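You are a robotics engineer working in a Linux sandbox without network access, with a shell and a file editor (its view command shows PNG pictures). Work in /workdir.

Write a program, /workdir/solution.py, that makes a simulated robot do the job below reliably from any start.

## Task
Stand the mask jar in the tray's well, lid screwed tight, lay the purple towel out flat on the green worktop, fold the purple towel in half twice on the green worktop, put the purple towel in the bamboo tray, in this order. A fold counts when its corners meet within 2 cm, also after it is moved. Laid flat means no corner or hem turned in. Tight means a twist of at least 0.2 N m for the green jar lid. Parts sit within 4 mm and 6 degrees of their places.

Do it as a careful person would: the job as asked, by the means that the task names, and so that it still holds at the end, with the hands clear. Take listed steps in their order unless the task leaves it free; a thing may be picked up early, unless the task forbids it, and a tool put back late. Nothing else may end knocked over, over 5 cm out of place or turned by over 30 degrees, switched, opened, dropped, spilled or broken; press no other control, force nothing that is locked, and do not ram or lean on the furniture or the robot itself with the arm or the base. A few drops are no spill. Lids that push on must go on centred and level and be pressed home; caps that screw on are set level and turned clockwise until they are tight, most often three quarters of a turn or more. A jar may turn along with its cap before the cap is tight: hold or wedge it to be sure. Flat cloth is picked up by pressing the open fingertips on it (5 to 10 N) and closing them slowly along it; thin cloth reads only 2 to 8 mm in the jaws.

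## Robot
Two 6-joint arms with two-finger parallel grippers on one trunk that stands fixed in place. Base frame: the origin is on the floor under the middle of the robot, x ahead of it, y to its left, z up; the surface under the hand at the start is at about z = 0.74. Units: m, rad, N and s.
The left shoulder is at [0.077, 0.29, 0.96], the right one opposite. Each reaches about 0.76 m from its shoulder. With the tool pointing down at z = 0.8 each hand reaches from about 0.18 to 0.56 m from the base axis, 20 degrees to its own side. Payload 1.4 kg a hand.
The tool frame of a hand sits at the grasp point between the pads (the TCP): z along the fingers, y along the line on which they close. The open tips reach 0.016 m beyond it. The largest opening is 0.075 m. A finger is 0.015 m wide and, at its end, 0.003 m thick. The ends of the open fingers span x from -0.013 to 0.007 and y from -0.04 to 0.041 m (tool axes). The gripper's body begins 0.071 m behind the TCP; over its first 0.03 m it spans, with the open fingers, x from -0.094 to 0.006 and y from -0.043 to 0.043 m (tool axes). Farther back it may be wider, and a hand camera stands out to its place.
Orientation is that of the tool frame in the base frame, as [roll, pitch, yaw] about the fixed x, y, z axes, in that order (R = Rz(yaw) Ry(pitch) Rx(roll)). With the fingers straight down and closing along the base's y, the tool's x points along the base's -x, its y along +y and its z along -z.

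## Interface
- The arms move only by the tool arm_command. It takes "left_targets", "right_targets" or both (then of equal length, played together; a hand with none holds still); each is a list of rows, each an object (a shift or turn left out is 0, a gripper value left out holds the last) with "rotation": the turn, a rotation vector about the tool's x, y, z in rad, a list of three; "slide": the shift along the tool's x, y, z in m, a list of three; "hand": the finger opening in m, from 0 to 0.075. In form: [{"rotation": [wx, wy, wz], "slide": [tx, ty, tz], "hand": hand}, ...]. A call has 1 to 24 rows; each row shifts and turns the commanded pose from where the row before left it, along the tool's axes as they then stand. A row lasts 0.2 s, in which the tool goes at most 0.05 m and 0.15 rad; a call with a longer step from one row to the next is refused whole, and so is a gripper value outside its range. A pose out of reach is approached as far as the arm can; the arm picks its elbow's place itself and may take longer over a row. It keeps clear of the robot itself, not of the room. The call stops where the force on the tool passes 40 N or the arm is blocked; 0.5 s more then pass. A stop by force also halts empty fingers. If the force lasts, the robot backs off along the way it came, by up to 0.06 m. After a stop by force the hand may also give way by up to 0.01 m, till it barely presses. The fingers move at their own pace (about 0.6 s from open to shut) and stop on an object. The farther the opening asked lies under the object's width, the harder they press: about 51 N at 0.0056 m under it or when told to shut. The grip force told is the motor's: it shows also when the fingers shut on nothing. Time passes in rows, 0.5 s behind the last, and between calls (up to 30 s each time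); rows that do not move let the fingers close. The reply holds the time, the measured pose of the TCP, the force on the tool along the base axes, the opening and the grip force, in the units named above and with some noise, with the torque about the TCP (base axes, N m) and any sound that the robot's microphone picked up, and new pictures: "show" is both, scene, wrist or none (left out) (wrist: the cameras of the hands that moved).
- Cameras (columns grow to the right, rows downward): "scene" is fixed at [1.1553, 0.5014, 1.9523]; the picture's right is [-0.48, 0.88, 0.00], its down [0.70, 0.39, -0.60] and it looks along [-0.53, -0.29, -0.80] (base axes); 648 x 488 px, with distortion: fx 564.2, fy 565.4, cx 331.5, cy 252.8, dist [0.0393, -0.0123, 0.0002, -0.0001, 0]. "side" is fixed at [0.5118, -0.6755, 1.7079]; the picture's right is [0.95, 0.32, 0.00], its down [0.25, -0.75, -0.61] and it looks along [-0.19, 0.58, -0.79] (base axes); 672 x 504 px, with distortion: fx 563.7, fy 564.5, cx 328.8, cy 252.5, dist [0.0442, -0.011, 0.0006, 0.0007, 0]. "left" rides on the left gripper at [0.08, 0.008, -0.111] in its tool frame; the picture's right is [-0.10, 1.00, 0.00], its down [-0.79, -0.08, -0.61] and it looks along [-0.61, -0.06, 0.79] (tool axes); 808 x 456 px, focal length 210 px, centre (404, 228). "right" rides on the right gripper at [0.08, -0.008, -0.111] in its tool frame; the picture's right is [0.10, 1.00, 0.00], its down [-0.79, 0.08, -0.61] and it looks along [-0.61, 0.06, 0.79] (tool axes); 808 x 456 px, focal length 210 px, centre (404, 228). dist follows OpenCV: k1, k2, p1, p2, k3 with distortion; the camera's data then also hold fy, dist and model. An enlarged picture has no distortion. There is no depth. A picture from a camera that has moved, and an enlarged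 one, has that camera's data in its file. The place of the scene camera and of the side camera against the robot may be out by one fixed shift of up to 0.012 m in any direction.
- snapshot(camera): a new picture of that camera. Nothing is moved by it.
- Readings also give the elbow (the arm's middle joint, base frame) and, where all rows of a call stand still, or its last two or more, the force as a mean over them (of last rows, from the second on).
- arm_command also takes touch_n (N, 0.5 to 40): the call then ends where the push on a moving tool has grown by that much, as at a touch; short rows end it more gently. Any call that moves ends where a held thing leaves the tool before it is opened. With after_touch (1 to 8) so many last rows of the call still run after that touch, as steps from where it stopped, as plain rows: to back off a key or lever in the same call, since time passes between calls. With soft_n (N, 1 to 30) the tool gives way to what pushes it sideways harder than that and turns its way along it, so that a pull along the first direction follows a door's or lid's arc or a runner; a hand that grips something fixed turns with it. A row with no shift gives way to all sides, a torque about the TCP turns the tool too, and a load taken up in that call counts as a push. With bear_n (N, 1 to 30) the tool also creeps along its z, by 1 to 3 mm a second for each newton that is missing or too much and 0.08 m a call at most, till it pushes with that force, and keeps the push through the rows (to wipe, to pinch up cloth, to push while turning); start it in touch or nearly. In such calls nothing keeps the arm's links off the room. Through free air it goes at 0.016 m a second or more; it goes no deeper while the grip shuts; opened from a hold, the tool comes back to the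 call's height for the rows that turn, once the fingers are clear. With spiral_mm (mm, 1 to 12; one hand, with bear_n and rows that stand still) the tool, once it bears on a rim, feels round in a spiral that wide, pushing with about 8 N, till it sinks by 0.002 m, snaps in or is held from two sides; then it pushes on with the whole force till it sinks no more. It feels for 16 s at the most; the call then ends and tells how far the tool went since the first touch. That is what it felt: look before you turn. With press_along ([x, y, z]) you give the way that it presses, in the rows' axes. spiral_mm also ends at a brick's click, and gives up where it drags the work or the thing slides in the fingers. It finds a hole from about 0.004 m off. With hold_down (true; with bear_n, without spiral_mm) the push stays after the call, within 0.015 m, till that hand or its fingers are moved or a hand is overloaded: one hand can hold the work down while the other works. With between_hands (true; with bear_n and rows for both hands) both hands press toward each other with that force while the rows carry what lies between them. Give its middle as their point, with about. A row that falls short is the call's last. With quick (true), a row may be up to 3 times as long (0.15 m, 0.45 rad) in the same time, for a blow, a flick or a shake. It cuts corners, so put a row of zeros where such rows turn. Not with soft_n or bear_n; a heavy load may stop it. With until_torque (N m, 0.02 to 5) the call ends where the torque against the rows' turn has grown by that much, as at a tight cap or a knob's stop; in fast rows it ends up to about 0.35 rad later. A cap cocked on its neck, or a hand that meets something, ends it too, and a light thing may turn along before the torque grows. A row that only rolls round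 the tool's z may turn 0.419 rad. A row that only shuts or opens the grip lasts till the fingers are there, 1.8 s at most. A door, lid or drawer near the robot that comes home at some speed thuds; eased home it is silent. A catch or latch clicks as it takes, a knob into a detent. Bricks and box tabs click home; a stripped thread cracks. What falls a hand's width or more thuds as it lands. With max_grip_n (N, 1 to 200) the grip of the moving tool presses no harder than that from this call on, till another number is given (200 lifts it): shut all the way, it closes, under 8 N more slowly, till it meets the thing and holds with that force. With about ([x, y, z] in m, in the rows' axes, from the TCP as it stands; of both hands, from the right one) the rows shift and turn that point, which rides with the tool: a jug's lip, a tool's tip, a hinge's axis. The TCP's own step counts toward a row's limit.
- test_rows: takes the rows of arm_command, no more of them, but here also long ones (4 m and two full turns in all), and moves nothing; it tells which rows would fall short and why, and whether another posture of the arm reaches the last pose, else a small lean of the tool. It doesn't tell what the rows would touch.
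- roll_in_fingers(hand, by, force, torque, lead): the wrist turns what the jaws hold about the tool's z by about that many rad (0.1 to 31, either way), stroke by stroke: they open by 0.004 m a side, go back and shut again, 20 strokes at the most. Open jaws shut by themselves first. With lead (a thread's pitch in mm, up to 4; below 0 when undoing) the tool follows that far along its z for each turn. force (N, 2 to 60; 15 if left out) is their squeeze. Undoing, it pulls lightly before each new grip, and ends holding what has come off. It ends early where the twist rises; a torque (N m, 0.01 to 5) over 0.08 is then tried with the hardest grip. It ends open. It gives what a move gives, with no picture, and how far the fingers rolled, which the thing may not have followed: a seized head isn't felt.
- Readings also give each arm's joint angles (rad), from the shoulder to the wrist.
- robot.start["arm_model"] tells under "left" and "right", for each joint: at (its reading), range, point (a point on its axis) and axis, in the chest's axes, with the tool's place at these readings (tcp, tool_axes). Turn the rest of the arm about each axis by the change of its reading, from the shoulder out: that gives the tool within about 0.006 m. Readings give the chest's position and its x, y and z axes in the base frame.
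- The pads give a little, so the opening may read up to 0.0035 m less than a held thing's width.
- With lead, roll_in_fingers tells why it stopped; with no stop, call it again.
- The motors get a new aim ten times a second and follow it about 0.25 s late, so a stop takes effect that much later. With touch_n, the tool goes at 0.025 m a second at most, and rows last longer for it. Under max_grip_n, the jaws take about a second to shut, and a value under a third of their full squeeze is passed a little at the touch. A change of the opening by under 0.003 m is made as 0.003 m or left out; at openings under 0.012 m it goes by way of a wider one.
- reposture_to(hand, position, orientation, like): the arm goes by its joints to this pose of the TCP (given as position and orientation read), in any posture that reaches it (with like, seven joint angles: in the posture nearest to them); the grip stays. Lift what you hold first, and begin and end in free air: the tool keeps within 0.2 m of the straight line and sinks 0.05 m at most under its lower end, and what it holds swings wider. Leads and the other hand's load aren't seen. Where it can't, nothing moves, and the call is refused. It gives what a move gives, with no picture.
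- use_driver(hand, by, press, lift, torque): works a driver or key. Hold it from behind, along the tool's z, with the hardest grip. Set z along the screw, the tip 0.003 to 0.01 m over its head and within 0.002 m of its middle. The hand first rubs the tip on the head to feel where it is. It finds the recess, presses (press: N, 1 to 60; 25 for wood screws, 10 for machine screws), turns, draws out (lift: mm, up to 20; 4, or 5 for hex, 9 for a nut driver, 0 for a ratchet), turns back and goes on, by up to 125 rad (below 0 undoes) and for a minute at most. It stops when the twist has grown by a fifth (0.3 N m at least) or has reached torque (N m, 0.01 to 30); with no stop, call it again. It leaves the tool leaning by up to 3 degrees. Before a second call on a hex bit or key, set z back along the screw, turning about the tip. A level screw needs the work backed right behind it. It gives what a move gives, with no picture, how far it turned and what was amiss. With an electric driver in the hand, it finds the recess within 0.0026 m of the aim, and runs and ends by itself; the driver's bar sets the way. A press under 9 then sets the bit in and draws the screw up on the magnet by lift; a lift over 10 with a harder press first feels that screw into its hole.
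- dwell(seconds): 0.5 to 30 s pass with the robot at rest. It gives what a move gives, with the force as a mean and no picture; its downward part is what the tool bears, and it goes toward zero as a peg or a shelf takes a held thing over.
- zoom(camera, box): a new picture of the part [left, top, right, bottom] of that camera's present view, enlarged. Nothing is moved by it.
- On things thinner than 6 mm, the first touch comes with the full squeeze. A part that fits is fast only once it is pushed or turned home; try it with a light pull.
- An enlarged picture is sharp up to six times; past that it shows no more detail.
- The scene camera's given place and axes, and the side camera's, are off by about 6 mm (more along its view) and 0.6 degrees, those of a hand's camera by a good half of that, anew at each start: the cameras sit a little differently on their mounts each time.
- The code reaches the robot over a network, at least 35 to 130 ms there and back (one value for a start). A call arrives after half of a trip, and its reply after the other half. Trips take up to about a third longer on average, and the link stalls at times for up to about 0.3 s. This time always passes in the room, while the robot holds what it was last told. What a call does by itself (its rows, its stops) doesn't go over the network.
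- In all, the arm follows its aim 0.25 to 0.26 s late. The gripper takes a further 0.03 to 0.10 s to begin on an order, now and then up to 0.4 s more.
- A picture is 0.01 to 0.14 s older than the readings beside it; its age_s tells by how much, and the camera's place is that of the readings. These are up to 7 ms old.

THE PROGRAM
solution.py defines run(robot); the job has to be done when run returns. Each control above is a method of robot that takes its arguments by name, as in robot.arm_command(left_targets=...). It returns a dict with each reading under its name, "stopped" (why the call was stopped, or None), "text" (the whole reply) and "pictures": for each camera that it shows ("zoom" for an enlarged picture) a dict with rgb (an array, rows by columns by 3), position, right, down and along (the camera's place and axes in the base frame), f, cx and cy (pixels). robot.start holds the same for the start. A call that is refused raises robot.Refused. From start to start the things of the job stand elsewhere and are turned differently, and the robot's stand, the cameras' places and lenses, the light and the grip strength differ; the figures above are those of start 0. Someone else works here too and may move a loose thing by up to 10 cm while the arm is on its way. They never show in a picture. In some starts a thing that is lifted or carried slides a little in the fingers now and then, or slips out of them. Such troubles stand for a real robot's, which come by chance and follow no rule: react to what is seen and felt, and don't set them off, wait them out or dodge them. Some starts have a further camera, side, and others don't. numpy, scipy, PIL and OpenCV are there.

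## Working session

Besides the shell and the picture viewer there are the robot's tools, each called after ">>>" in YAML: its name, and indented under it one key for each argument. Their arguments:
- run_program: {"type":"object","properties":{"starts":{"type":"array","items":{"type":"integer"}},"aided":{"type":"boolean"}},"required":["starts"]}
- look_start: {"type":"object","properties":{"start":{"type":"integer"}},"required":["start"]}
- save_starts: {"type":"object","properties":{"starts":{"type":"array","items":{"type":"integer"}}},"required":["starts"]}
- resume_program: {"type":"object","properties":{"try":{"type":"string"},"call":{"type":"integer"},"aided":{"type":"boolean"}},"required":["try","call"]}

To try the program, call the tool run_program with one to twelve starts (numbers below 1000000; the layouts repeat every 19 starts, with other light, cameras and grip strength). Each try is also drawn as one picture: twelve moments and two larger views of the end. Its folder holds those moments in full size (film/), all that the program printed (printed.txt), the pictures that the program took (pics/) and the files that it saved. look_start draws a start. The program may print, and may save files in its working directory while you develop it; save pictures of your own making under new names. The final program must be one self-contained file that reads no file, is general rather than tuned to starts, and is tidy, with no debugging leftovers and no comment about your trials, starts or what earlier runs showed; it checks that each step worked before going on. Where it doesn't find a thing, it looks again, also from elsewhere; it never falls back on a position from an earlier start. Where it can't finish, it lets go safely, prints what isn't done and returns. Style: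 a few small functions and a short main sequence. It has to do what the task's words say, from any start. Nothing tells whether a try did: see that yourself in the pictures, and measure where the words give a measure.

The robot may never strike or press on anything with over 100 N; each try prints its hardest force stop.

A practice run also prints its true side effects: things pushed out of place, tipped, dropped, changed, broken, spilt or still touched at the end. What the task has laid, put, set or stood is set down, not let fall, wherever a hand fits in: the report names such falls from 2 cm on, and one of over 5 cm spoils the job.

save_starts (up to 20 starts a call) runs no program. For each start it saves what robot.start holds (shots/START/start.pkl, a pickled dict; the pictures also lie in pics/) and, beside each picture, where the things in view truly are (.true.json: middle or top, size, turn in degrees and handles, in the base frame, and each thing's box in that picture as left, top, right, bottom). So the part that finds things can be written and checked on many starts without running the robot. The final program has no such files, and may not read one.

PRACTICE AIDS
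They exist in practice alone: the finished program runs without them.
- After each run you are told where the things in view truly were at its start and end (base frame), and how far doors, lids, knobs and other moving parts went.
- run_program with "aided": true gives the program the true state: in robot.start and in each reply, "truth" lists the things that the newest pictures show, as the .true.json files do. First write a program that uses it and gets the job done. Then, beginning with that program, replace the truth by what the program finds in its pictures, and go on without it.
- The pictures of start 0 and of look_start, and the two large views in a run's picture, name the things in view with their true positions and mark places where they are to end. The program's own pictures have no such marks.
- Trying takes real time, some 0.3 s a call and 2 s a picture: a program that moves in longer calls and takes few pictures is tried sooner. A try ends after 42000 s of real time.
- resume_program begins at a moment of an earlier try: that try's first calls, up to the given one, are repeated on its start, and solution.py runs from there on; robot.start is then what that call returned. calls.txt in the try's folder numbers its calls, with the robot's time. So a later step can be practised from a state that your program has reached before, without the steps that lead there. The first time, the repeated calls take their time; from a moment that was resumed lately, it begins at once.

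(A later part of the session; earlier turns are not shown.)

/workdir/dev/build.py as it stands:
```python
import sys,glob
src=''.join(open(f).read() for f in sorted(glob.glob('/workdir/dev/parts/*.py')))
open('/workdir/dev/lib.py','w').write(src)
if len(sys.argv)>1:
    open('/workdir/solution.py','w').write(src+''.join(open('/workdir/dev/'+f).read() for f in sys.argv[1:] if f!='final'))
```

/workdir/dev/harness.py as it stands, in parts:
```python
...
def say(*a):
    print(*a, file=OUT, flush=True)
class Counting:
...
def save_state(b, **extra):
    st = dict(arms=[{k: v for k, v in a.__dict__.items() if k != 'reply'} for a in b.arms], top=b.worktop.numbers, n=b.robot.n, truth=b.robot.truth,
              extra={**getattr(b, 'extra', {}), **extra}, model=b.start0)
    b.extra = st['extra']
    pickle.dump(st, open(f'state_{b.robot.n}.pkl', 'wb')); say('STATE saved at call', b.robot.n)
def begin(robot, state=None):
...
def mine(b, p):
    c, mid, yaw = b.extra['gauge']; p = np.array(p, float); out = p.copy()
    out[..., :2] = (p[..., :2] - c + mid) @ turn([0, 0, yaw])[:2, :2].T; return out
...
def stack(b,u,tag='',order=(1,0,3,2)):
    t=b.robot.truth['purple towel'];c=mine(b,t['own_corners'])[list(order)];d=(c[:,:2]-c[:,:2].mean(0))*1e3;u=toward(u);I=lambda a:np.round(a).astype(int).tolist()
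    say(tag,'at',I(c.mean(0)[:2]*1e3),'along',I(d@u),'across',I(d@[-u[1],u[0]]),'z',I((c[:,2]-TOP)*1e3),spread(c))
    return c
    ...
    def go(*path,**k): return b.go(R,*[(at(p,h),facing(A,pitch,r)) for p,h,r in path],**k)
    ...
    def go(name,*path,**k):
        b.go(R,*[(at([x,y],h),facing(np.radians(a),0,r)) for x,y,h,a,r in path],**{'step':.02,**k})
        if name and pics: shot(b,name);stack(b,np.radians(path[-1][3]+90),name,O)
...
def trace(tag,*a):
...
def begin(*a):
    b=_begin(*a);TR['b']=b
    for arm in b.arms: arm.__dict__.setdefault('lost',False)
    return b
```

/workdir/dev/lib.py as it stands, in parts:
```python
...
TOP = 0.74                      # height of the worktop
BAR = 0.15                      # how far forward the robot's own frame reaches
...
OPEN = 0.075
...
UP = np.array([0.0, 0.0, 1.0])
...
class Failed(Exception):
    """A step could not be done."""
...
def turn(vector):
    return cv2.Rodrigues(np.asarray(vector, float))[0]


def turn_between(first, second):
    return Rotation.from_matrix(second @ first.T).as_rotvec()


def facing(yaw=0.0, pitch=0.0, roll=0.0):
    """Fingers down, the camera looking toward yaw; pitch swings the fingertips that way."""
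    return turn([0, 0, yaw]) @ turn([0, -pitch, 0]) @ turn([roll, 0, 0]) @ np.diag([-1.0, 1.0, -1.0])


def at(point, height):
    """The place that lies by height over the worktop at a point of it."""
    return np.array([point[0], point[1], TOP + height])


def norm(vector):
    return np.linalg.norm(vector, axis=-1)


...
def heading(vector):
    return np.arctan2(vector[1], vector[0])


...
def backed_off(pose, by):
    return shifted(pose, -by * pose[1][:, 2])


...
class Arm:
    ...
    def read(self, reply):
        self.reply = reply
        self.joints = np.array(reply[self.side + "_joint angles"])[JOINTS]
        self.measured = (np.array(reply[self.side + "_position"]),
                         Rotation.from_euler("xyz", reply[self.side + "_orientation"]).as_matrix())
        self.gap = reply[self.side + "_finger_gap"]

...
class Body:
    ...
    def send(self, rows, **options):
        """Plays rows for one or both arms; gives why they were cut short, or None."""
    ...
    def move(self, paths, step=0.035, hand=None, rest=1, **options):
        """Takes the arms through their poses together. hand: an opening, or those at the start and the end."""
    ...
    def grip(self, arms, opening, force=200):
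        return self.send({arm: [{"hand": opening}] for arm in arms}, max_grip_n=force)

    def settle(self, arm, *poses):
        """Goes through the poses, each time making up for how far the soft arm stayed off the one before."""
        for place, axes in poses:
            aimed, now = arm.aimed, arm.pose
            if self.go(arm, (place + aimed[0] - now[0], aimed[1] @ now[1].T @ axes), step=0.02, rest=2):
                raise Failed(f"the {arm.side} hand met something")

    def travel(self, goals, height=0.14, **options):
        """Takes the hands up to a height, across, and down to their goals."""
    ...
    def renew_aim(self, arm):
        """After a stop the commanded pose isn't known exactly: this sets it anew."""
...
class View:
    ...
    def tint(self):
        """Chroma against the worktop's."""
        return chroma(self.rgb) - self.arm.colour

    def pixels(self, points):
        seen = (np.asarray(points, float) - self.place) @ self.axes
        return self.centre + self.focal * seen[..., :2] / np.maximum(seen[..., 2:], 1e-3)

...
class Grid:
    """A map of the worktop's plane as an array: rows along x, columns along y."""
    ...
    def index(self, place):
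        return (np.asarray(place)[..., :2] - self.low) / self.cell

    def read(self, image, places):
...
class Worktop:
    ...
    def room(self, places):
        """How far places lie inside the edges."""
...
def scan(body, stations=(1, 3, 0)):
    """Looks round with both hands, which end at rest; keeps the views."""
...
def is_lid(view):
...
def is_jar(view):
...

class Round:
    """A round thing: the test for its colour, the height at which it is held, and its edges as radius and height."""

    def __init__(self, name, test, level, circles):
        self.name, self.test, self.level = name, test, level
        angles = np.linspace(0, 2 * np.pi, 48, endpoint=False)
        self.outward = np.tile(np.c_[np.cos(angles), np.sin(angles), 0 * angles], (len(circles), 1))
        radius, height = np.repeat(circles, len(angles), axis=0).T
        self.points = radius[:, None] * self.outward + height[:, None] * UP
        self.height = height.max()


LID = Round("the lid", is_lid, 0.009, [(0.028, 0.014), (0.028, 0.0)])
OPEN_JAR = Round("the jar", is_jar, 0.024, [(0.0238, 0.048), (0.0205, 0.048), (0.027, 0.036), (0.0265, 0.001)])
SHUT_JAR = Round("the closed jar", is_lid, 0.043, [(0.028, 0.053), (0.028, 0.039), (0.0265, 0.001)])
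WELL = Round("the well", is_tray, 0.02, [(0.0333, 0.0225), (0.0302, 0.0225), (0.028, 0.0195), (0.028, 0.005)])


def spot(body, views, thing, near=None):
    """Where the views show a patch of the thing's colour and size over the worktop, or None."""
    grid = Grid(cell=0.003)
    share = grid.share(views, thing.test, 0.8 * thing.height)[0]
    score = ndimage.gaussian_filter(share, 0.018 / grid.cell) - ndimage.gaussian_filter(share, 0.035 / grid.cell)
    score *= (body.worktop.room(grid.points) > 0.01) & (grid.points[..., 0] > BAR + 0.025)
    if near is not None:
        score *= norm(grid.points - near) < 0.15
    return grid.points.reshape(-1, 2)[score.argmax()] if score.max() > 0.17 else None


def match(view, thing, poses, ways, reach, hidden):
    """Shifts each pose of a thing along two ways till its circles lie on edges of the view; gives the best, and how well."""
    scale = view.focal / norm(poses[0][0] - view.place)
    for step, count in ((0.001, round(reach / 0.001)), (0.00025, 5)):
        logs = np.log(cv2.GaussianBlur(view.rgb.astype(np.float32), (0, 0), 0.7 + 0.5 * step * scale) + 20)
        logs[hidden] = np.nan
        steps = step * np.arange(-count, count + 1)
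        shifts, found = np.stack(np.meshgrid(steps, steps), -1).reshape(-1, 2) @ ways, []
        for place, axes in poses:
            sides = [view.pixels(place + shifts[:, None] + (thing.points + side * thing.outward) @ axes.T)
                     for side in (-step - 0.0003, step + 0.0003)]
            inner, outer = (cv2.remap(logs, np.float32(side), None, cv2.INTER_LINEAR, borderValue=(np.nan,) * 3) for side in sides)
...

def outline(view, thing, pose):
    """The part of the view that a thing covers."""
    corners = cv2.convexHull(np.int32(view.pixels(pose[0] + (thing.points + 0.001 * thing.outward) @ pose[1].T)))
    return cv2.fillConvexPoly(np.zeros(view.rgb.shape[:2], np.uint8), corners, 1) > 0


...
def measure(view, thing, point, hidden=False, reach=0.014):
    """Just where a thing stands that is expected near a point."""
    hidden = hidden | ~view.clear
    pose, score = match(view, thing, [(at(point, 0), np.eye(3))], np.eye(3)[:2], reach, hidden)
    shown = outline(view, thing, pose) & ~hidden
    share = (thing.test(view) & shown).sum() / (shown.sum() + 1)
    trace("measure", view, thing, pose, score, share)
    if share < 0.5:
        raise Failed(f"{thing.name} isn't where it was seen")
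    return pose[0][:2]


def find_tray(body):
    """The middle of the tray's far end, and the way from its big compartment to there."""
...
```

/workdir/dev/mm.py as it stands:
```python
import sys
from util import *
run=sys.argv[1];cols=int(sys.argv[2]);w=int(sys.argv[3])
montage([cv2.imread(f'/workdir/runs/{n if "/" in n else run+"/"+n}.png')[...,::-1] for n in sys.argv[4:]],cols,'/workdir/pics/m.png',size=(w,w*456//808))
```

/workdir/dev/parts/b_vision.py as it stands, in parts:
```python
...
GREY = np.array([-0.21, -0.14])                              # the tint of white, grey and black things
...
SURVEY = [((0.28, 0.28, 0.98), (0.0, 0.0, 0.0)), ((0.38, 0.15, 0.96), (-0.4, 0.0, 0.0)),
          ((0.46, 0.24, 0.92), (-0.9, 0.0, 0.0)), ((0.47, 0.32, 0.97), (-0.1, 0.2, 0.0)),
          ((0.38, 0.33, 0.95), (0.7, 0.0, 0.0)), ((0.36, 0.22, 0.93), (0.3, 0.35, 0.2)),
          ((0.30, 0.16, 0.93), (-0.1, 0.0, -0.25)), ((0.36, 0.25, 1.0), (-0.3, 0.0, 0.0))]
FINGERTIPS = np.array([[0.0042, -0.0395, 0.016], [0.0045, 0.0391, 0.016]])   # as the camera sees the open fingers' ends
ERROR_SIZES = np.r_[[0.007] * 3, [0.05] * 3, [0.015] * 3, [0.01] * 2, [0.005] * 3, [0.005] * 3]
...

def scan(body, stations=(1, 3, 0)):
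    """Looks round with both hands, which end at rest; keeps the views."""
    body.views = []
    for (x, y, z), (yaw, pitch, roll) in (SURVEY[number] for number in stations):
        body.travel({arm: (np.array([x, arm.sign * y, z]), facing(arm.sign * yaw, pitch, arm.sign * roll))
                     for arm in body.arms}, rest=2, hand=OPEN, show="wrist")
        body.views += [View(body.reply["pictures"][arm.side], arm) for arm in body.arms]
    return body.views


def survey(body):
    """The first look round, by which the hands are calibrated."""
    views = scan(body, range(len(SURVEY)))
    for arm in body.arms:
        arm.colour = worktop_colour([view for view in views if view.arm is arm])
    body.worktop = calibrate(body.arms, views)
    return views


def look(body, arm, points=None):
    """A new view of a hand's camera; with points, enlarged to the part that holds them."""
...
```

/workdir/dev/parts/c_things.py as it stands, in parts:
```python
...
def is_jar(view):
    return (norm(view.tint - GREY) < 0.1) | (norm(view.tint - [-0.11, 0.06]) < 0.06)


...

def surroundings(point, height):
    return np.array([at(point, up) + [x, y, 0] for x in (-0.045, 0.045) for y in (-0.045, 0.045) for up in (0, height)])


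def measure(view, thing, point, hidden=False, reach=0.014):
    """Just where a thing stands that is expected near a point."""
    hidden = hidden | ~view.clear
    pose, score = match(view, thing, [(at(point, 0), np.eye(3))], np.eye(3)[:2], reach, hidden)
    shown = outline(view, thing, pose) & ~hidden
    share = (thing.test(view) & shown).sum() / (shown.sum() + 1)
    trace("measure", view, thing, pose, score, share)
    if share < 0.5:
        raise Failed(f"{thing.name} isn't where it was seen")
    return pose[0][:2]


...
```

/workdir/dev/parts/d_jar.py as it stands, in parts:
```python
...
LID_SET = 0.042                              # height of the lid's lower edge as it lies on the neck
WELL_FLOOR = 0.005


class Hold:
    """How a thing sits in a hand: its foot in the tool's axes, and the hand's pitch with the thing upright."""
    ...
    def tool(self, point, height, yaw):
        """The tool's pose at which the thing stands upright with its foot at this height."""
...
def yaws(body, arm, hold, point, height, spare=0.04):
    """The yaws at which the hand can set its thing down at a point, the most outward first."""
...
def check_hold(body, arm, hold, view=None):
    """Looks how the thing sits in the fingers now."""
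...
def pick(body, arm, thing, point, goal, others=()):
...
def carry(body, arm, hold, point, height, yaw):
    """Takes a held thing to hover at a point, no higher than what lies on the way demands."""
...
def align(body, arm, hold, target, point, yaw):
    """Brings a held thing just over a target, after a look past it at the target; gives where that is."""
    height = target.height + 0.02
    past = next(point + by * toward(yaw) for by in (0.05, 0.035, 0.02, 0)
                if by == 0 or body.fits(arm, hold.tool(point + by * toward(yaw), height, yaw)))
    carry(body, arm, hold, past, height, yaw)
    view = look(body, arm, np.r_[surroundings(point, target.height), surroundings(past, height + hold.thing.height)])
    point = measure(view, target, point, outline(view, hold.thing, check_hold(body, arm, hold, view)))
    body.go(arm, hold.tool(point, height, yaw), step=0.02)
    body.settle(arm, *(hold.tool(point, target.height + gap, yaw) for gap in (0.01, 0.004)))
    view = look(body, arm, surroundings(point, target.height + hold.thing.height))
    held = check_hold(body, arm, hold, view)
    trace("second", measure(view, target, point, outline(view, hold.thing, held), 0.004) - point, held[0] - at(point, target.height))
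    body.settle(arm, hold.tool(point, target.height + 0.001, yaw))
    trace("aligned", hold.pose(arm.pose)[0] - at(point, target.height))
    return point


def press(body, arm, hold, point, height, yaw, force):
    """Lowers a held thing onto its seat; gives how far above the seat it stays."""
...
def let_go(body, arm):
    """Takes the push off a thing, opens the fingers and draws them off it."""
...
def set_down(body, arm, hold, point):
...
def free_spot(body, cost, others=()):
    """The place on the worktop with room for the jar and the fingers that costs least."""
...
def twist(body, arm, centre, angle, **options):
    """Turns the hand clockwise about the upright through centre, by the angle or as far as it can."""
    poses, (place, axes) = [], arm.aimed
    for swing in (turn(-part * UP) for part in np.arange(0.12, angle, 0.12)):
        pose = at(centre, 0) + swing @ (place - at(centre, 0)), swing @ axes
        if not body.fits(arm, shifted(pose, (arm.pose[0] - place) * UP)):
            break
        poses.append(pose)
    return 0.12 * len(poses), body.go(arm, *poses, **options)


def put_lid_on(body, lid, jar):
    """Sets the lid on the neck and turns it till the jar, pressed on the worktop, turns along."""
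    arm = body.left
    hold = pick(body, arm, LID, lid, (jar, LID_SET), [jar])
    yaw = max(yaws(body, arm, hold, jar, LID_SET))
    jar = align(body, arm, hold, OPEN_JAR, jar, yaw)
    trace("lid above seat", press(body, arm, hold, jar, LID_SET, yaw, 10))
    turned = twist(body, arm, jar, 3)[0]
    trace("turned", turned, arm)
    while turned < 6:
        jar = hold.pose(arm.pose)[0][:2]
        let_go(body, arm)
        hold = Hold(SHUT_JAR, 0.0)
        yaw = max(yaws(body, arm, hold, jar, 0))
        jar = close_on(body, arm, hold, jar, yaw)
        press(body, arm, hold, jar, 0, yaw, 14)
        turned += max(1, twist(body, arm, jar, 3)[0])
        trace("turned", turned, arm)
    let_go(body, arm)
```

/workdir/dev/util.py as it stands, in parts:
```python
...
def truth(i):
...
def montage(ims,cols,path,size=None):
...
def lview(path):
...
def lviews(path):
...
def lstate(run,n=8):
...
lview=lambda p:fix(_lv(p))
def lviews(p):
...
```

View /workdir/pics/m.png

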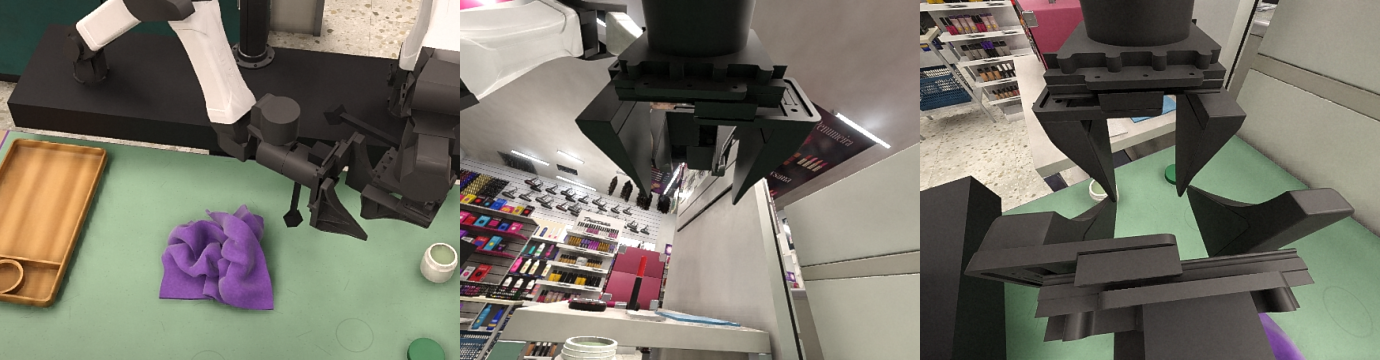

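```bash
cd /workdir/dev; python3 - <<'E'
p='parts/d_jar.py';s=open(p).read()
s=s.replace("while turned < 6:","while turned < 5:")
s=s.replace('''WELL_FLOOR = 0.005
''','''WELL_FLOOR = 0.005
MEETING = np.array([0.35, 0.24]), 0.17       # where, and how high, both hands hold the jar
TIGHT = 0.4                                  # the twist at which the lid is left
''')
s+='''

def steady_jar(body, hold):
    """The right hand takes the jar's body from the side, while the left one holds it by the lid."""
    arm, foot = body.right, hold.pose(body.left.pose)[0]
    pose = foot + 0.015 * UP, facing(1.15, np.pi / 2)
    body.travel({arm: (at([0.3, -0.05], 0.22), facing(1.15, 0.8))}, hand=OPEN, rest=0)
    body.settle(arm, backed_off(pose, 0.07), backed_off(pose, 0.045), backed_off(pose, 0.02), pose)
    trace("side", arm, pose)
    body.grip([arm], 0)
    trace("side", arm, body.left)
    if not 0.048 < arm.gap < 0.058:
        raise Failed("the right hand missed the jar")


def draw_away(body):
    """The right hand lets go of the jar's body and leaves."""
    arm = body.right
    body.grip([arm], OPEN)
    body.go(arm, backed_off(arm.aimed, 0.07), (at([0.3, -0.05], 0.22), facing(1.15, 0.8)), (at([0.28, -0.36], 0.24), facing()))


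def tighten(body, jar):
    """Lifts the jar by its lid and screws that tight against the other hand; gives how the jar is then held."""
    arm, start = body.left, 1.3
    hold = pick(body, arm, SHUT_JAR, jar, MEETING)
    carry(body, arm, hold, *MEETING, start)
    check_hold(body, arm, hold)
    steady_jar(body, hold)
    for _ in range(4):
        back = arm.aimed
        turned, stopped = twist(body, arm, hold.pose(arm.aimed)[0], 2.2, step=0.018, until_torque=TIGHT)
        trace("tight", turned, stopped, arm, body.right)
        if stopped:
            break
        body.grip([arm], OPEN)
        twist(body, arm, hold.pose(arm.aimed)[0], -turned)
        body.go(arm, back)
        body.grip([arm], 0)
    draw_away(body)
    arm.aim = arm.measured
    body.renew_aim(arm)
    check_hold(body, arm, hold)
    return hold


def shared_spot(body):
    return free_spot(body, lambda places: np.maximum(*(norm(places - arm.points[0, :2]) for arm in body.arms)))


def stand_in_well(body, jar):
    arm = body.right
    end, along = find_tray(body)
    well = end - 0.04 * along
    hold = pick(body, arm, SHUT_JAR, jar, (well, WELL_FLOOR))
    yaw = next(yaws(body, arm, hold, well, WELL_FLOOR))
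    well = align(body, arm, hold, WELL, well, yaw)
    body.settle(arm, hold.tool(well, 0.012, yaw))
    trace("seated", press(body, arm, hold, well, WELL_FLOOR, yaw, 5))
    let_go(body, arm)
'''
s=s.replace("for part in np.arange(0.12, angle, 0.12)):","for part in np.sign(angle) * np.arange(0.12, abs(angle) + 0.01, 0.12)):")
open(p,'w').write(s)
E
cat > exp45.py <<'E'
def run(robot):
    b=begin(robot,'/workdir/runs/044_start13/state_67.pkl');L,R=b.arms
    scan(b);jar,lid=spot(b,b.views,OPEN_JAR),spot(b,b.views,SHUT_JAR);say(jar*1e3,lid*1e3)
    b.robot.watch=1
    hold=tighten(b,lid);save_state(b)
    p=shared_spot(b);say(p);set_down(b,L,hold,p)
    scan(b);save_state(b);stand_in_well(b,spot(b,b.views,SHUT_JAR));scan(b);save_state(b)
E
python3 build.py harness.py exp45.py
```

```text
(no output)
```

>>> resume_program:
  try: "runs/044_start13"
  call: 67
  aided: true

```text
start 13: the program crashed; ended at 145 s after 22 calls; force stops 0; side effects: fa lid is still touched; picture: runs/047_start13/film.png
truly, at the start (base frame, m): mask jar middle [0.328, 0.376, 0.764], turned -78.0 degrees; green jar lid middle [0.495, 0.354, 0.747], turned 57.0 degrees; purple towel middle [0.368, 0.01, 0.766], its own corners [[0.296, -0.061, 0.743], [0.461, -0.083, 0.743], [0.45, 0.109, 0.743], [0.284, -0.035, 0.769]], 26% lying open; green worktop top [0.435, -0.012, 0.74], turned -90.0 degrees; tray top [0.301, -0.348, 0.745], turned -90.0 degrees; compact lid middle [0.305, 0.57, 0.814], turned to -0.0 degrees (shut 0.0, open 115.0); blush compact middle [0.305, 0.57, 0.805], turned -90.0 degrees; tester wipe middle [0.404, 0.517, 0.804], its own corners [[0.373, 0.55, 0.803], [0.375, 0.49, 0.803], [0.435, 0.484, 0.803], [0.433, 0.544, 0.803]],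 100% lying open; stray mascara middle [0.395, 0.63, 0.86], turned 0.0 degrees; tester brush middle [0.338, 0.687, 0.808], turned 86.0 degrees; bamboo tray middle [0.337, -0.348, 0.753], turned -90.0 degrees; tester brush middle [0.338, 0.727, 0.808], turned 86.0 degrees; glass cloth middle [0.538, 0.588, 0.803], its own corners [[0.459, 0.66, 0.804], [0.467, 0.512, 0.803], [0.614, 0.517, 0.803], [0.606, 0.665, 0.803]], 100% lying open
truly, at the end (base frame, m): mask jar middle [0.353, 0.243, 0.93], turned 171.0 degrees; green jar lid middle [0.353, 0.242, 0.951], turned 90.0 degrees; purple towel middle [0.368, 0.01, 0.766], its own corners [[0.296, -0.061, 0.743], [0.461, -0.083, 0.743], [0.45, 0.109, 0.743], [0.284, -0.035, 0.769]], 26% lying open; green worktop top [0.435, -0.012, 0.74], turned -90.0 degrees; tray top [0.301, -0.348, 0.745], turned -90.0 degrees; tester wipe middle [0.404, 0.517, 0.804], its own corners [[0.373, 0.55, 0.803], [0.375, 0.49, 0.803], [0.435, 0.484, 0.803], [0.433, 0.544, 0.803]], 100% lying open; compact lid middle [0.305, 0.57, 0.814], turned to -0.0 degrees (shut 0.0, open 115.0); blush compact middle [0.305, 0.57, 0.805], turned -90.0 degrees; stray mascara middle [0.395, 0.63, 0.86], turned 0.0 degrees; glass cloth middle [0.538, 0.588, 0.803], its own corners [[0.459, 0.66, 0.804], [0.467, 0.512, 0.803], [0.614, 0.517, 0.803], [0.606, 0.665, 0.803]], 100% lying open; tester brush middle [0.338, 0.687, 0.808], turned 86.0 degrees
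truly, parts that move: compact lid turns from 0 (shut) to 115 (open) degrees: -0 at the start, -0 to -0 on the way, -0 at the end
Traceback (most recent call last):
  File "solution.py", line 1176, in run
    hold=tighten(b,lid);save_state(b)
  File "solution.py", line 935, in tighten
    steady_jar(body, hold)
    ~~~~~~~~~~^^^^^^^^^^^^
  File "solution.py", line 919, in steady_jar
    raise Failed("the right hand missed the jar")
<run_path>.Failed: the right hand missed the jar
```

```bash
cd /workdir/dev; r=$(ls ../runs | tail -1); cut -c1-330 ../runs/$r/dev.txt; tail -3 ../runs/$r/printed.txt
```

```text
[725.  19.] [317. 388.]
70 pick the closed jar 0 0.33
73 measure [m1] the closed jar [320.2 383.8   0. ] 0.26907933 0.79
76 at p [317.3 382.6  52.6] [-0.01, -0.0, 0.33] F [-0.4, 0.0, 0.9] tz -0.03 gap 0.075 [318.4 383.1  53. ]
80 hold [m2] the closed jar [316.7 383.4  19.1] 0.3827512 -0.006505 [-3.5  0.  52.6]
80 held 0.0185 [-2.5 -0.  52.9]
83 hold [m3] the closed jar [354.  261.3 163.6] 0.2727046 0.0185 [-2.5 -0.  52.9]
83 held -0.38 [-21.9   0.   54.6]
88 side p [353.5 261.1 178.5] [0.42, 1.15, 0.37] F [-1.1, -2.8, -0.4] tz 0.03 gap 0.075 [354.  261.3 178.6]
89 side p [353.3 261.3 178.1] [0.42, 1.15, 0.62] F [0.0, -2.0, 0.4] tz 0.11 gap 0.0614 p [348.8 239.1 217.8] [-0.0, 0.02, 1.3] F [-0.7, 1.0, -1.5] tz -0.06 gap 0.0542
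  File "solution.py", line 919, in steady_jar
    raise Failed("the right hand missed the jar")
<run_path>.Failed: the right hand missed the jar
```

```bash
cd /workdir/dev; python3 mm.py 047_start13 3 500 m1 m2 m3
```

```text
(no output)
```

View /workdir/pics/m.png

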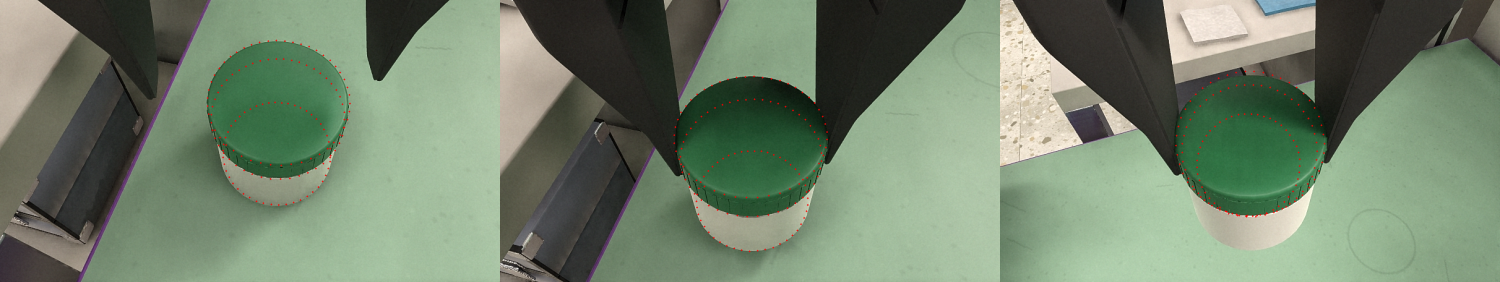

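```bash
cd /workdir/dev; python3 - <<'E'
p='parts/c_things.py';s=open(p).read()
a=s.index('class Round:');b=s.index('def outline(')
s=s[:a]+'''class Round:
    """A round thing: the height at which it is held, and its circular edges as radius, height and the colour inside."""

    def __init__(self, name, level, circles):
        self.name, self.level, self.tests = name, level, [circle[2] for circle in circles]
        angles = np.linspace(0, 2 * np.pi, 48, endpoint=False)
        self.circle = np.repeat(np.arange(len(circles)), len(angles))
        self.outward = np.tile(np.c_[np.cos(angles), np.sin(angles), 0 * angles], (len(circles), 1))
        radius, height = np.array([circle[:2] for circle in circles])[self.circle].T
        self.points = radius[:, None] * self.outward + height[:, None] * UP
        self.height = height.max()


LID = Round("the lid", 0.009, [(0.028, 0.014, is_lid), (0.028, 0.0, is_lid)])
OPEN_JAR = Round("the jar", 0.022, [(0.0238, 0.048, is_jar), (0.0205, 0.048, is_jar), (0.027, 0.036, is_jar), (0.0265, 0.001, is_jar)])
SHUT_JAR = Round("the closed jar", 0.043, [(0.028, 0.053, is_lid), (0.028, 0.039, is_lid), (0.0265, 0.001, is_jar)])
WELL = Round("the well", 0.02, [(0.0333, 0.0225, is_tray), (0.0302, 0.0225, is_tray), (0.028, 0.0195, is_tray), (0.028, 0.005, is_tray)])


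def spot(body, thing):
    """Where the last look round showed a patch of the thing's colour and size over the worktop."""
    grid = Grid(cell=0.003)
    share = grid.share(body.views, thing.tests[0], thing.level)[0]
    score = ndimage.gaussian_filter(share, 0.018 / grid.cell) - ndimage.gaussian_filter(share, 0.035 / grid.cell)
    score *= (body.worktop.room(grid.points) > 0.015) & (grid.points[..., 0] > BAR + 0.025)
    if score.max() < 0.2:
        raise Failed(f"{thing.name} was not found")
    return grid.points.reshape(-1, 2)[score.argmax()]


def lid_height(body, point):
    """The height at which the views agree best on the lid."""
    grid, heights = Grid(point - 0.09, point + 0.09, 0.003), np.arange(0, 0.09, 0.005)
    shares = [grid.share(body.views, is_lid, height)[0] for height in heights]
    return heights[np.argmax([(share ** 2).sum() / (share.sum() + 1) for share in shares])]


def match(view, thing, poses, ways, reach, hidden):
    """Shifts each pose of a thing along two ways till its circles lie on edges of the view; gives the best, and how well."""
    colours = np.array([test(view) for test in thing.tests])
    scale, corner = view.focal / norm(poses[0][0] - view.place), np.array(view.rgb.shape[1::-1]) - 1
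    for step, count in ((0.001, round(reach / 0.001)), (0.00025, 5)):
        logs = np.log(cv2.GaussianBlur(view.rgb.astype(np.float32), (0, 0), 0.7 + 0.5 * step * scale) + 20)
        logs[hidden] = np.nan
        steps = step * np.arange(-count, count + 1)
        shifts, found = np.stack(np.meshgrid(steps, steps), -1).reshape(-1, 2) @ ways, []
        for place, axes in poses:
            deep, *sides = (view.pixels(place + shifts[:, None] + (thing.points + side * thing.outward) @ axes.T)
                            for side in (-0.0015, -step - 0.0003, step + 0.0003))
            inner, outer = (cv2.remap(logs, np.float32(side), None, cv2.INTER_LINEAR, borderValue=(np.nan,) * 3) for side in sides)
            column, row = np.moveaxis(np.clip(deep + 0.5, 0, corner).astype(int), -1, 0)
            scores = np.nan_to_num(np.sqrt(norm(inner - outer)) * colours[thing.circle, row, column] - 0.22).mean(1)
            found.append(((place + shifts[scores.argmax()], axes), scores.max()))
        poses = [pose for pose, _ in found]
    return max(found, key=lambda one: one[1])


'''+s[b:]
s=s.replace("share = (thing.test(view) & shown)","share = (np.any([test(view) for test in thing.tests], axis=0) & shown)")
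open(p,'w').write(s)
E
python3 build.py; cat > v10.py <<'E'
from util import *
from lib import *
import glob
np.set_printoptions(precision=1,suppress=True)
for d in sorted(glob.glob('/workdir/runs/042*')):
    b=lstate(d.split('/')[-1]);vs=lviews(d+'/views.pkl');b.views=[vs[k+j] for k in(1,3,0) for j in(0,8)];out=[]
    for th,n in((LID,'green jar lid'),(OPEN_JAR,'mask jar')):
        T=b.mine(b.truth[n]['centre'])[:2]
        grid=Grid(cell=.003);share = grid.share(b.views, th.tests[0], th.level)[0]
        score = ndimage.gaussian_filter(share, 6) - ndimage.gaussian_filter(share, 11.7);score *= (b.worktop.room(grid.points) > 0.015)&(grid.points[...,0]>.175)
        near=norm(grid.points-T)<.05
        out+=[(spot(b,th)-T)*1e3,round(score[near].max(),2),round(score[~near].max(),2)]
    print(d[-2:],*out,lid_height(b,spot(b,LID)))
E
python3 v10.py; sed -i 's/spot(b,b.views,/spot(b,/g; s/jar,lid=spot(b,OPEN_JAR),spot(b,SHUT_JAR);say(jar\*1e3,lid\*1e3)/lid=spot(b,SHUT_JAR);say(lid*1e3,lid_height(b,spot(b,LID)))/' exp45.py; python3 build.py harness.py exp45.py
```

```text
19 [ 7.6 -1.6] 0.44 0.0 [11.6  8.1] 0.31 0.26 0.005
20 [-1.2 -0.1] 0.44 0.0 [13.1  6.6] 0.36 0.26 0.005
21 [1.  7.1] 0.37 0.0 [12.  11.7] 0.27 0.19 0.015
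22 [-2.4 -0.8] 0.44 0.0 [3.  0.8] 0.37 0.23 0.005
23 [-1.   0.3] 0.44 0.0 [3.1 5.7] 0.35 0.23 0.01
24 [-0.2 -3. ] 0.45 0.0 [ 3.  -1.2] 0.39 0.19 0.01
25 [-2.   1.1] 0.43 0.0 [5.7 6.3] 0.35 0.18 0.01
26 [19.8 -0.3] 0.44 0.17 [22.8  5.6] 0.38 0.16 0.005
27 [-0.7 -0.2] 0.44 0.0 [5.7 5.8] 0.26 0.21 0.01
28 [-2.9  0.7] 0.44 0.0 [0.3 1. ] 0.35 0.24 0.005
```

>>> resume_program:
  try: "runs/044_start13"
  call: 67
  aided: true

```text
start 13: the program crashed; ended at 177 s after 40 calls; force stops 0; side effects: none; picture: runs/048_start13/film.png
truly, at the start (base frame, m): mask jar middle [0.328, 0.376, 0.764], turned -78.0 degrees; green jar lid middle [0.495, 0.354, 0.747], turned 57.0 degrees; purple towel middle [0.368, 0.01, 0.766], its own corners [[0.296, -0.061, 0.743], [0.461, -0.083, 0.743], [0.45, 0.109, 0.743], [0.284, -0.035, 0.769]], 26% lying open; green worktop top [0.435, -0.012, 0.74], turned -90.0 degrees; tray top [0.301, -0.348, 0.745], turned -90.0 degrees; compact lid middle [0.305, 0.57, 0.814], turned to -0.0 degrees (shut 0.0, open 115.0); blush compact middle [0.305, 0.57, 0.805], turned -90.0 degrees; tester wipe middle [0.404, 0.517, 0.804], its own corners [[0.373, 0.55, 0.803], [0.375, 0.49, 0.803], [0.435, 0.484, 0.803], [0.433, 0.544, 0.803]], 100% lying open; stray mascara middle [0.395, 0.63, 0.86], turned 0.0 degrees; tester brush middle [0.338, 0.687, 0.808], turned 86.0 degrees; bamboo tray middle [0.337, -0.348, 0.753], turned -90.0 degrees; tester brush middle [0.338, 0.727, 0.808], turned 86.0 degrees; glass cloth middle [0.538, 0.588, 0.803], its own corners [[0.459, 0.66, 0.804], [0.467, 0.512, 0.803], [0.614, 0.517, 0.803], [0.606, 0.665, 0.803]], 100% lying open
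truly, at the end (base frame, m): mask jar middle [0.284, 0.131, 0.764], turned 60.0 degrees; green jar lid middle [0.284, 0.131, 0.786], turned -20.0 degrees; purple towel middle [0.368, 0.009, 0.766], its own corners [[0.296, -0.061, 0.743], [0.461, -0.083, 0.743], [0.449, 0.108, 0.743], [0.287, -0.041, 0.76]], 26% lying open; green worktop top [0.435, -0.012, 0.74], turned -90.0 degrees; tray top [0.301, -0.348, 0.745], turned -90.0 degrees; tester wipe middle [0.404, 0.517, 0.804], its own corners [[0.373, 0.55, 0.803], [0.375, 0.49, 0.803], [0.435, 0.484, 0.803], [0.433, 0.544, 0.803]], 100% lying open; compact lid middle [0.305, 0.57, 0.814], turned to -0.0 degrees (shut 0.0, open 115.0); blush compact middle [0.305, 0.57, 0.805], turned -90.0 degrees; stray mascara middle [0.395, 0.63, 0.86], turned 0.0 degrees; glass cloth middle [0.538, 0.588, 0.803], its own corners [[0.459, 0.66, 0.804], [0.467, 0.512, 0.803], [0.614, 0.517, 0.803], [0.606, 0.665, 0.803]], 100% lying open; tester brush middle [0.338, 0.687, 0.808], turned 86.0 degrees; bamboo tray middle [0.337, -0.348, 0.753], turned -90.0 degrees
truly, parts that move: compact lid turns from 0 (shut) to 115 (open) degrees: -0 at the start, -0 to -0 on the way, -0 at the end
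Traceback (most recent call last):
  File "solution.py", line 1188, in run
    scan(b);save_state(b);stand_in_well(b,spot(b,SHUT_JAR));scan(b);save_state(b)
                          ~~~~~~~~~~~~~^^^^^^^^^^^^^^^^^^^^
  File "solution.py", line 971, in stand_in_well
    hold = pick(body, arm, SHUT_JAR, jar, (well, WELL_FLOOR))
  File "solution.py", line 818, in pick
    point = close_on(body, arm, hold, point, yaw)
  File "solution.py", line 803, in close_on
    body.travel({arm: backed_off(hold.tool(point, 0, yaw), above)}, height=0.12, hand=OPEN, rest=2)
    ~~~~~~~~~~~^^^^^^^^^^^^^^^^^^^^^^^^^^^^^^^^^^^^^^^^^^^^^^^^^^^^^^^^^^^^^^^^^^^^^^^^^^^^^^^^^^^^
  File "solution.py", line 262, in travel
    raise Failed("a hand was stopped on its way")
<run_path>.Failed: a hand was stopped on its way
```

```bash
cd /workdir/dev; r=$(ls ../runs | tail -1); cut -c1-330 ../runs/$r/dev.txt; tail -3 ../runs/$r/printed.txt
```

```text
[317. 385.] 0.05
70 pick the closed jar 0 0.32
73 measure [m1] the closed jar [320.5 384.    0. ] 0.16387914 0.79
76 at p [318.9 383.4  52.4] [0.0, -0.0, 0.32] F [-0.1, 1.4, 0.7] tz -0.03 gap 0.075 [318.6 383.4  53. ]
80 hold [m2] the closed jar [317.6 383.8  18.6] 0.26252028 -0.0004419 [-1.8  0.  52.4]
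80 held 0.02456 [-1.2  0.  52.9]
83 hold [m3] the closed jar [348.3 241.8 164.5] 0.18683705 0.02456 [-1.2  0.  52.9]
83 held 0.02456 [-0.7  0.  52.2]
88 side p [348.5 240.3 178.8] [0.42, 1.15, 0.07] F [-0.8, -1.6, 0.4] tz -0.02 gap 0.075 [348.3 241.8 179.5]
89 side p [349.  240.8 178.8] [0.43, 1.14, -0.47] F [-1.9, -0.8, 0.5] tz -0.48 gap 0.0546 p [353.  240.  217.1] [0.01, 0.02, 1.35] F [0.1, -0.7, -2.2] tz 0.44 gap 0.0542
  ! 90 arm_command ['stopped in row 5 (left hand): the torque grew by the amount asked; the commanded pose is now the measured one']
90 tight 2.16 stopped in row 5 (left hand): the torque grew by the amount asked; the commanded pose is now the measured one p [358.2 235.9 218.2] [0.02, 0.01, 1.23] F [2.5, -0.4, -0.1] tz 0.24 gap 0.0542 p [354.9 238.  180.2] [0.47, 1.1, 3.06] F [-1.2, -0.3, -0.9] tz -0.2 gap 0.0549
      true lid [358 237 212] yaw 86.0 tilt 3 jar [359 238 190] yaw 167.0 tilt 2
95 hold [m4] the closed jar [359.7 238.5 165. ] 0.18433079 0.02456 [-0.7  0.  52.2]
95 held -0.0004419 [-2.2 -0.  52.9]
STATE saved at call 95
[0.3 0.1]
98 hold [m5] the closed jar [296.6 117.8  19.1] 0.1485265 -0.0004419 [-2.2 -0.  52.9]
98 held -0.40 [-21.7   0.   54.4]
100 down 0.0009854
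      true lid [282 130  52] yaw -21.0 tilt 21 jar [276 135  31] yaw 58.0 tilt 21
STATE saved at call 106
106 pick the closed jar 0 2.01
  ! 107 arm_command ['right hand out of reach, approached as far as the arm can: row 14 (row 14: the arm would meet the other arm; short by 0.005 m and 0.017 rad)']
  File "solution.py", line 262, in travel
    raise Failed("a hand was stopped on its way")
<run_path>.Failed: a hand was stopped on its way
```

```bash
cd /workdir/dev; cat > v11.py <<'E'
from util import *
from lib import *
ims=[]
for n in('m3','m5'):
    v=lview(f'/workdir/runs/048_start13/{n}.view');ims+=[cv2.imread(f'/workdir/runs/048_start13/{n}.png')[...,::-1],(np.dstack([is_jar(v),is_lid(v),v.clear*.3])*255).astype(np.uint8)[::-1,::-1]]
    print([(v.tint[::-1,::-1][y,410].round(2),v.rgb[::-1,::-1][y,410]) for y in(360,375,390)])
montage(ims,4,'/workdir/pics/m.png',size=(404,228))
E
python3 v11.py
```

```text
[(array([-0.18, -0.09], dtype=float32), array([205, 201, 180], dtype=uint8)), (array([-0.18, -0.09], dtype=float32), array([208, 203, 185], dtype=uint8)), (array([-0.19, -0.09], dtype=float32), array([207, 202, 183], dtype=uint8))]
[(array([-0.17, -0.06], dtype=float32), array([156, 153, 133], dtype=uint8)), (array([-0.18, -0.07], dtype=float32), array([154, 150, 133], dtype=uint8)), (array([-0.16, -0.06], dtype=float32), array([147, 146, 127], dtype=uint8))]
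```

View /workdir/pics/m.png

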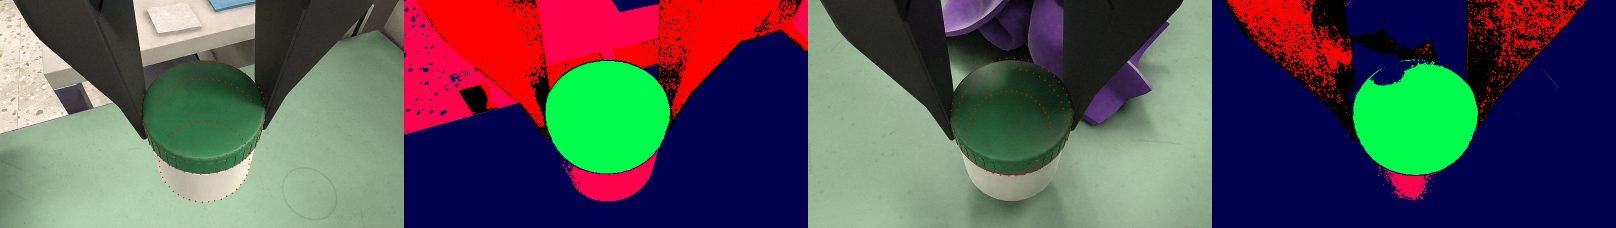

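```bash
cd /workdir/dev; python3 - <<'E'
p='parts/c_things.py';s=open(p).read()
s=s.replace("    return (norm(view.tint - GREY) < 0.1) | (norm(view.tint - [-0.11, 0.06]) < 0.06)","    return (abs(view.tint - [-0.2, -0.07]) < [0.13, 0.19]).all(-1)")
s=s.replace('''    share = grid.share(body.views, thing.tests[0], thing.level)[0]
    score = ndimage.gaussian_filter(share, 0.018 / grid.cell) - ndimage.gaussian_filter(share, 0.035 / grid.cell)
''','''    share = ndimage.gaussian_filter(grid.share(body.views, thing.tests[0], 0.75 * thing.height)[0], 1)
    score = ndimage.gaussian_filter(ndimage.white_tophat(share, round(0.07 / grid.cell)), 0.016 / grid.cell)
''')
s=s.replace("if score.max() < 0.2:","if score.max() < 0.25:")
s=s.replace('''            found.append(((place + shifts[scores.argmax()], axes), scores.max()))''','''            found.append(((place + shifts[scores.argmax()], axes), scores.max() - 0.1 * norm(turn_between(poses[0][1], axes))))''')
s=s.replace('''def measure(view, thing, point, hidden=False, reach=0.014):
    """Just where a thing stands that is expected near a point."""''','''def measure(view, thing, point, height=0.0, hidden=False, reach=0.017):
    """Just where an upright thing is that is expected near a point."""''').replace("[(at(point, 0), np.eye(3))], np.eye(3)[:2], reach","[(at(point, height), np.eye(3))], np.eye(3)[:2], reach")
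s=s.replace('''def surroundings(point, height):
    return np.array([at(point, up) + [x, y, 0] for x in (-0.045, 0.045) for y in (-0.045, 0.045) for up in (0, height)])''','''def surroundings(point, top, bottom=0.0):
    return np.array([at(point, height) + [x, y, 0] for x in (-0.045, 0.045) for y in (-0.045, 0.045) for height in (bottom, top)])''')
open(p,'w').write(s)
p='parts/b_vision.py';s=open(p).read()
s=s.replace('''def scan(body, stations=(1, 3, 0)):''','''def scan(body, stations=(SURVEY[1], SURVEY[3], REST)):''').replace("in (SURVEY[number] for number in stations):","in stations:").replace("scan(body, range(len(SURVEY)))","scan(body, SURVEY + [REST])")
s=s.replace("FINGERTIPS =","REST = (0.28, 0.41, 0.99), (-0.25, 0.0, 0.0)\nFINGERTIPS =",1)
open(p,'w').write(s)
p='parts/d_jar.py';s=open(p).read()
s=s.replace("measure(view, target, point, outline(view, hold.thing, check_hold(body, arm, hold, view)))","measure(view, target, point, hidden=outline(view, hold.thing, check_hold(body, arm, hold, view)))")
s=s.replace("measure(view, target, point, outline(view, hold.thing, held), 0.004)","measure(view, target, point, 0, outline(view, hold.thing, held), 0.004)")
a=s.index('def steady_jar');b=s.index('def shared_spot')
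s=s[:a]+'''def steady_jar(body, hold):
    """The right hand takes the jar's body from the side, while the left one holds it by the lid."""
    arm, foot = body.right, hold.pose(body.left.pose)[0]
    point, height, axes = foot[:2], foot[2] - TOP, facing(1.15, np.pi / 2)
    body.travel({arm: SIDE_START}, hand=OPEN, rest=0)
    body.settle(arm, *(backed_off((foot + 0.015 * UP, axes), by) for by in (0.07, 0.045)))
    point = measure(look(body, arm, surroundings(point, height + 0.06, height)), SHUT_JAR, point, height, reach=0.012)
    body.settle(arm, *(backed_off((at(point, height + 0.015), axes), by) for by in (0.02, 0.006, 0)))
    trace("side", arm, point - foot[:2])
    body.grip([arm], 0)
    trace("side", arm, body.left)
    if not 0.048 < arm.gap < 0.058:
        raise Failed("the right hand missed the jar")
    body.move({arm: [arm.pose] for arm in body.arms}, rest=2)


def draw_away(body):
    """The right hand lets go of the jar's body and leaves."""
    arm = body.right
    body.grip([arm], OPEN)
    body.go(arm, backed_off(arm.aimed, 0.07), SIDE_START, station(arm, REST))


def twist_felt(body):
    return (body.reply["left_wrist_torque"][2] - body.reply["right_wrist_torque"][2]) / 2


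def screw_home(body, hold):
    """One stroke of the left hand against the right one; gives whether the lid is tight."""
    arm, start = body.left, body.left.aimed
    trace("stroke", arm, body.right)
    if twist(body, arm, hold.pose(arm.aimed)[0], 2.2, step=0.02, until_torque=0.2)[1]:
        for _ in range(12):
            trace("tight", twist_felt(body), arm, body.right)
            if twist_felt(body) > TIGHT:
                return True
            body.send({arm: [{"rotation": [0, 0, 0.03]}, {}]})
            arm.aim = arm.aim[0], arm.aim[1] @ turn([0, 0, 0.03])
    body.grip([arm], OPEN)
    body.go(arm, start)
    body.settle(arm, hold.tool(*MEETING, heading(-start[1][:, 0])))
    body.grip([arm], 0)
    return False


def tighten(body, jar):
    """Lifts the jar by its lid and screws that tight against the other hand; gives how the jar is then held."""
    arm = body.left
    hold = pick(body, arm, SHUT_JAR, jar, MEETING)
    carry(body, arm, hold, *MEETING, 1.3)
    check_hold(body, arm, hold)
    steady_jar(body, hold)
    tight = any(screw_home(body, hold) for _ in range(4))
    draw_away(body)
    check_hold(body, arm, hold)
    if not tight:
        raise Failed("the lid did not get tight")
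    return hold


'''+s[b:]
s=s.replace("TIGHT = 0.4 ","SIDE_START = at([0.3, -0.05], 0.22), facing(1.15, 0.8)\nTIGHT = 0.4 ")
open(p,'w').write(s)
p='parts/b_vision.py';s=open(p).read()
s=s.replace('''    for (x, y, z), (yaw, pitch, roll) in stations:
        body.travel({arm: (np.array([x, arm.sign * y, z]), facing(arm.sign * yaw, pitch, arm.sign * roll))
                     for arm in body.arms}, rest=2, hand=OPEN, show="wrist")''','''    for one in stations:
        body.travel({arm: station(arm, one) for arm in body.arms}, rest=2, hand=OPEN, show="wrist")''')
s=s.replace('''def scan(body''','''def station(arm, numbers):
    """The pose that is given for the left hand, mirrored for the right one."""
    (x, y, z), (yaw, pitch, roll) = numbers
    return np.array([x, arm.sign * y, z]), facing(arm.sign * yaw, pitch, arm.sign * roll)


def scan(body''')
open(p,'w').write(s)
p='v10.py';s=open(p).read()
s=s.replace("share = grid.share(b.views, th.tests[0], th.level)[0]","share = ndimage.gaussian_filter(grid.share(b.views, th.tests[0], .75*th.height)[0],1)").replace("ndimage.gaussian_filter(share, 6) - ndimage.gaussian_filter(share, 11.7)","ndimage.gaussian_filter(ndimage.white_tophat(share,23),5.3)")
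open(p,'w').write(s)
E
python3 build.py; python3 v10.py; sed -i "s/hold=tighten(b,lid);save_state(b)/hold=tighten(b,lid);save_state(b);say(b.robot.truth['green jar lid'])/" exp45.py;  python3 build.py harness.py exp45.py
```

```text
19 [ 4.6 -1.6] 0.84 0.16 [-213.4   62.1] 0.64 0.66 0.005
20 [-1.2 -3.1] 0.83 0.17 [1.1 0.6] 0.87 0.69 0.005
21 [1.  7.1] 0.69 0.08 [ 171.  -381.3] 0.46 0.71 0.015
22 [-2.4 -3.8] 0.81 0.15 [-3.   0.8] 0.86 0.64 0.005
23 [-1.   0.3] 0.86 0.18 [-2.9 -0.3] 0.83 0.52 0.01
24 [-0.2 -3. ] 0.85 0.19 [-0.  -1.2] 0.86 0.84 0.01
25 [-2.   1.1] 0.79 0.1 [-0.3 -2.7] 0.86 0.79 0.01
26 [19.8 -0.3] 0.84 0.42 [19.8 -0.4] 0.85 0.51 0.005
27 [-0.7 -0.2] 0.82 0.12 [ 398.7 -441.2] 0.65 0.68 0.01
28 [-2.9  0.7] 0.81 0.1 [-5.7 -5. ] 0.74 0.41 0.005
```

>>> resume_program:
  try: "runs/044_start13"
  call: 67
  aided: true

```text
start 13: the program ran to its end; ended at 221 s after 83 calls; force stops 0; side effects: none; picture: runs/049_start13/film.png
truly, at the start (base frame, m): mask jar middle [0.328, 0.376, 0.764], turned -78.0 degrees; green jar lid middle [0.495, 0.354, 0.747], turned 57.0 degrees; purple towel middle [0.368, 0.01, 0.766], its own corners [[0.296, -0.061, 0.743], [0.461, -0.083, 0.743], [0.45, 0.109, 0.743], [0.284, -0.035, 0.769]], 26% lying open; green worktop top [0.435, -0.012, 0.74], turned -90.0 degrees; tray top [0.301, -0.348, 0.745], turned -90.0 degrees; compact lid middle [0.305, 0.57, 0.814], turned to -0.0 degrees (shut 0.0, open 115.0); blush compact middle [0.305, 0.57, 0.805], turned -90.0 degrees; tester wipe middle [0.404, 0.517, 0.804], its own corners [[0.373, 0.55, 0.803], [0.375, 0.49, 0.803], [0.435, 0.484, 0.803], [0.433, 0.544, 0.803]], 100% lying open; stray mascara middle [0.395, 0.63, 0.86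], turned 0.0 degrees; tester brush middle [0.338, 0.687, 0.808], turned 86.0 degrees; bamboo tray middle [0.337, -0.348, 0.753], turned -90.0 degrees; tester brush middle [0.338, 0.727, 0.808], turned 86.0 degrees; glass cloth middle [0.538, 0.588, 0.803], its own corners [[0.459, 0.66, 0.804], [0.467, 0.512, 0.803], [0.614, 0.517, 0.803], [0.606, 0.665, 0.803]], 100% lying open
truly, at the end (base frame, m): mask jar middle [0.469, -0.348, 0.769], turned -28.0 degrees; green jar lid middle [0.469, -0.348, 0.79], turned -143.0 degrees; purple towel middle [0.368, 0.01, 0.766], its own corners [[0.296, -0.061, 0.743], [0.461, -0.083, 0.743], [0.45, 0.109, 0.743], [0.284, -0.035, 0.769]], 26% lying open; green worktop top [0.435, -0.012, 0.74], turned -90.0 degrees; tray top [0.301, -0.348, 0.745], turned -90.0 degrees; compact lid middle [0.305, 0.57, 0.814], turned to -0.0 degrees (shut 0.0, open 115.0); blush compact middle [0.305, 0.57, 0.805], turned -90.0 degrees; tester wipe middle [0.404, 0.517, 0.804], its own corners [[0.373, 0.55, 0.803], [0.375, 0.49, 0.803], [0.435, 0.484, 0.803], [0.433, 0.544, 0.803]], 100% lying open; bamboo tray middle [0.337, -0.348, 0.753], turned -90.0 degrees; stray mascara middle [0.395, 0.63, 0.86], turned 0.0 degrees; pink scent flask middle [0.275, -0.633, 0.774], turned -85.0 degrees; tester brush middle [0.338, 0.687, 0.808], turned 86.0 degrees; atomiser pump middle [0.425, -0.653, 0.782], turned -90.0 degrees; glass cloth middle [0.538, 0.588, 0.803], its own corners [[0.459, 0.66, 0.804], [0.467, 0.512, 0.803], [0.614, 0.517, 0.803], [0.606, 0.665, 0.803]], 100% lying open; tester brush middle [0.338, 0.727, 0.808], turned 86.0 degrees; purple scent flask middle [0.291, -0.703, 0.774], turned -87.0 degrees
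truly, parts that move: compact lid turns from 0 (shut) to 115 (open) degrees: -0 at the start, -0 to -0 on the way, -0 at the end
```

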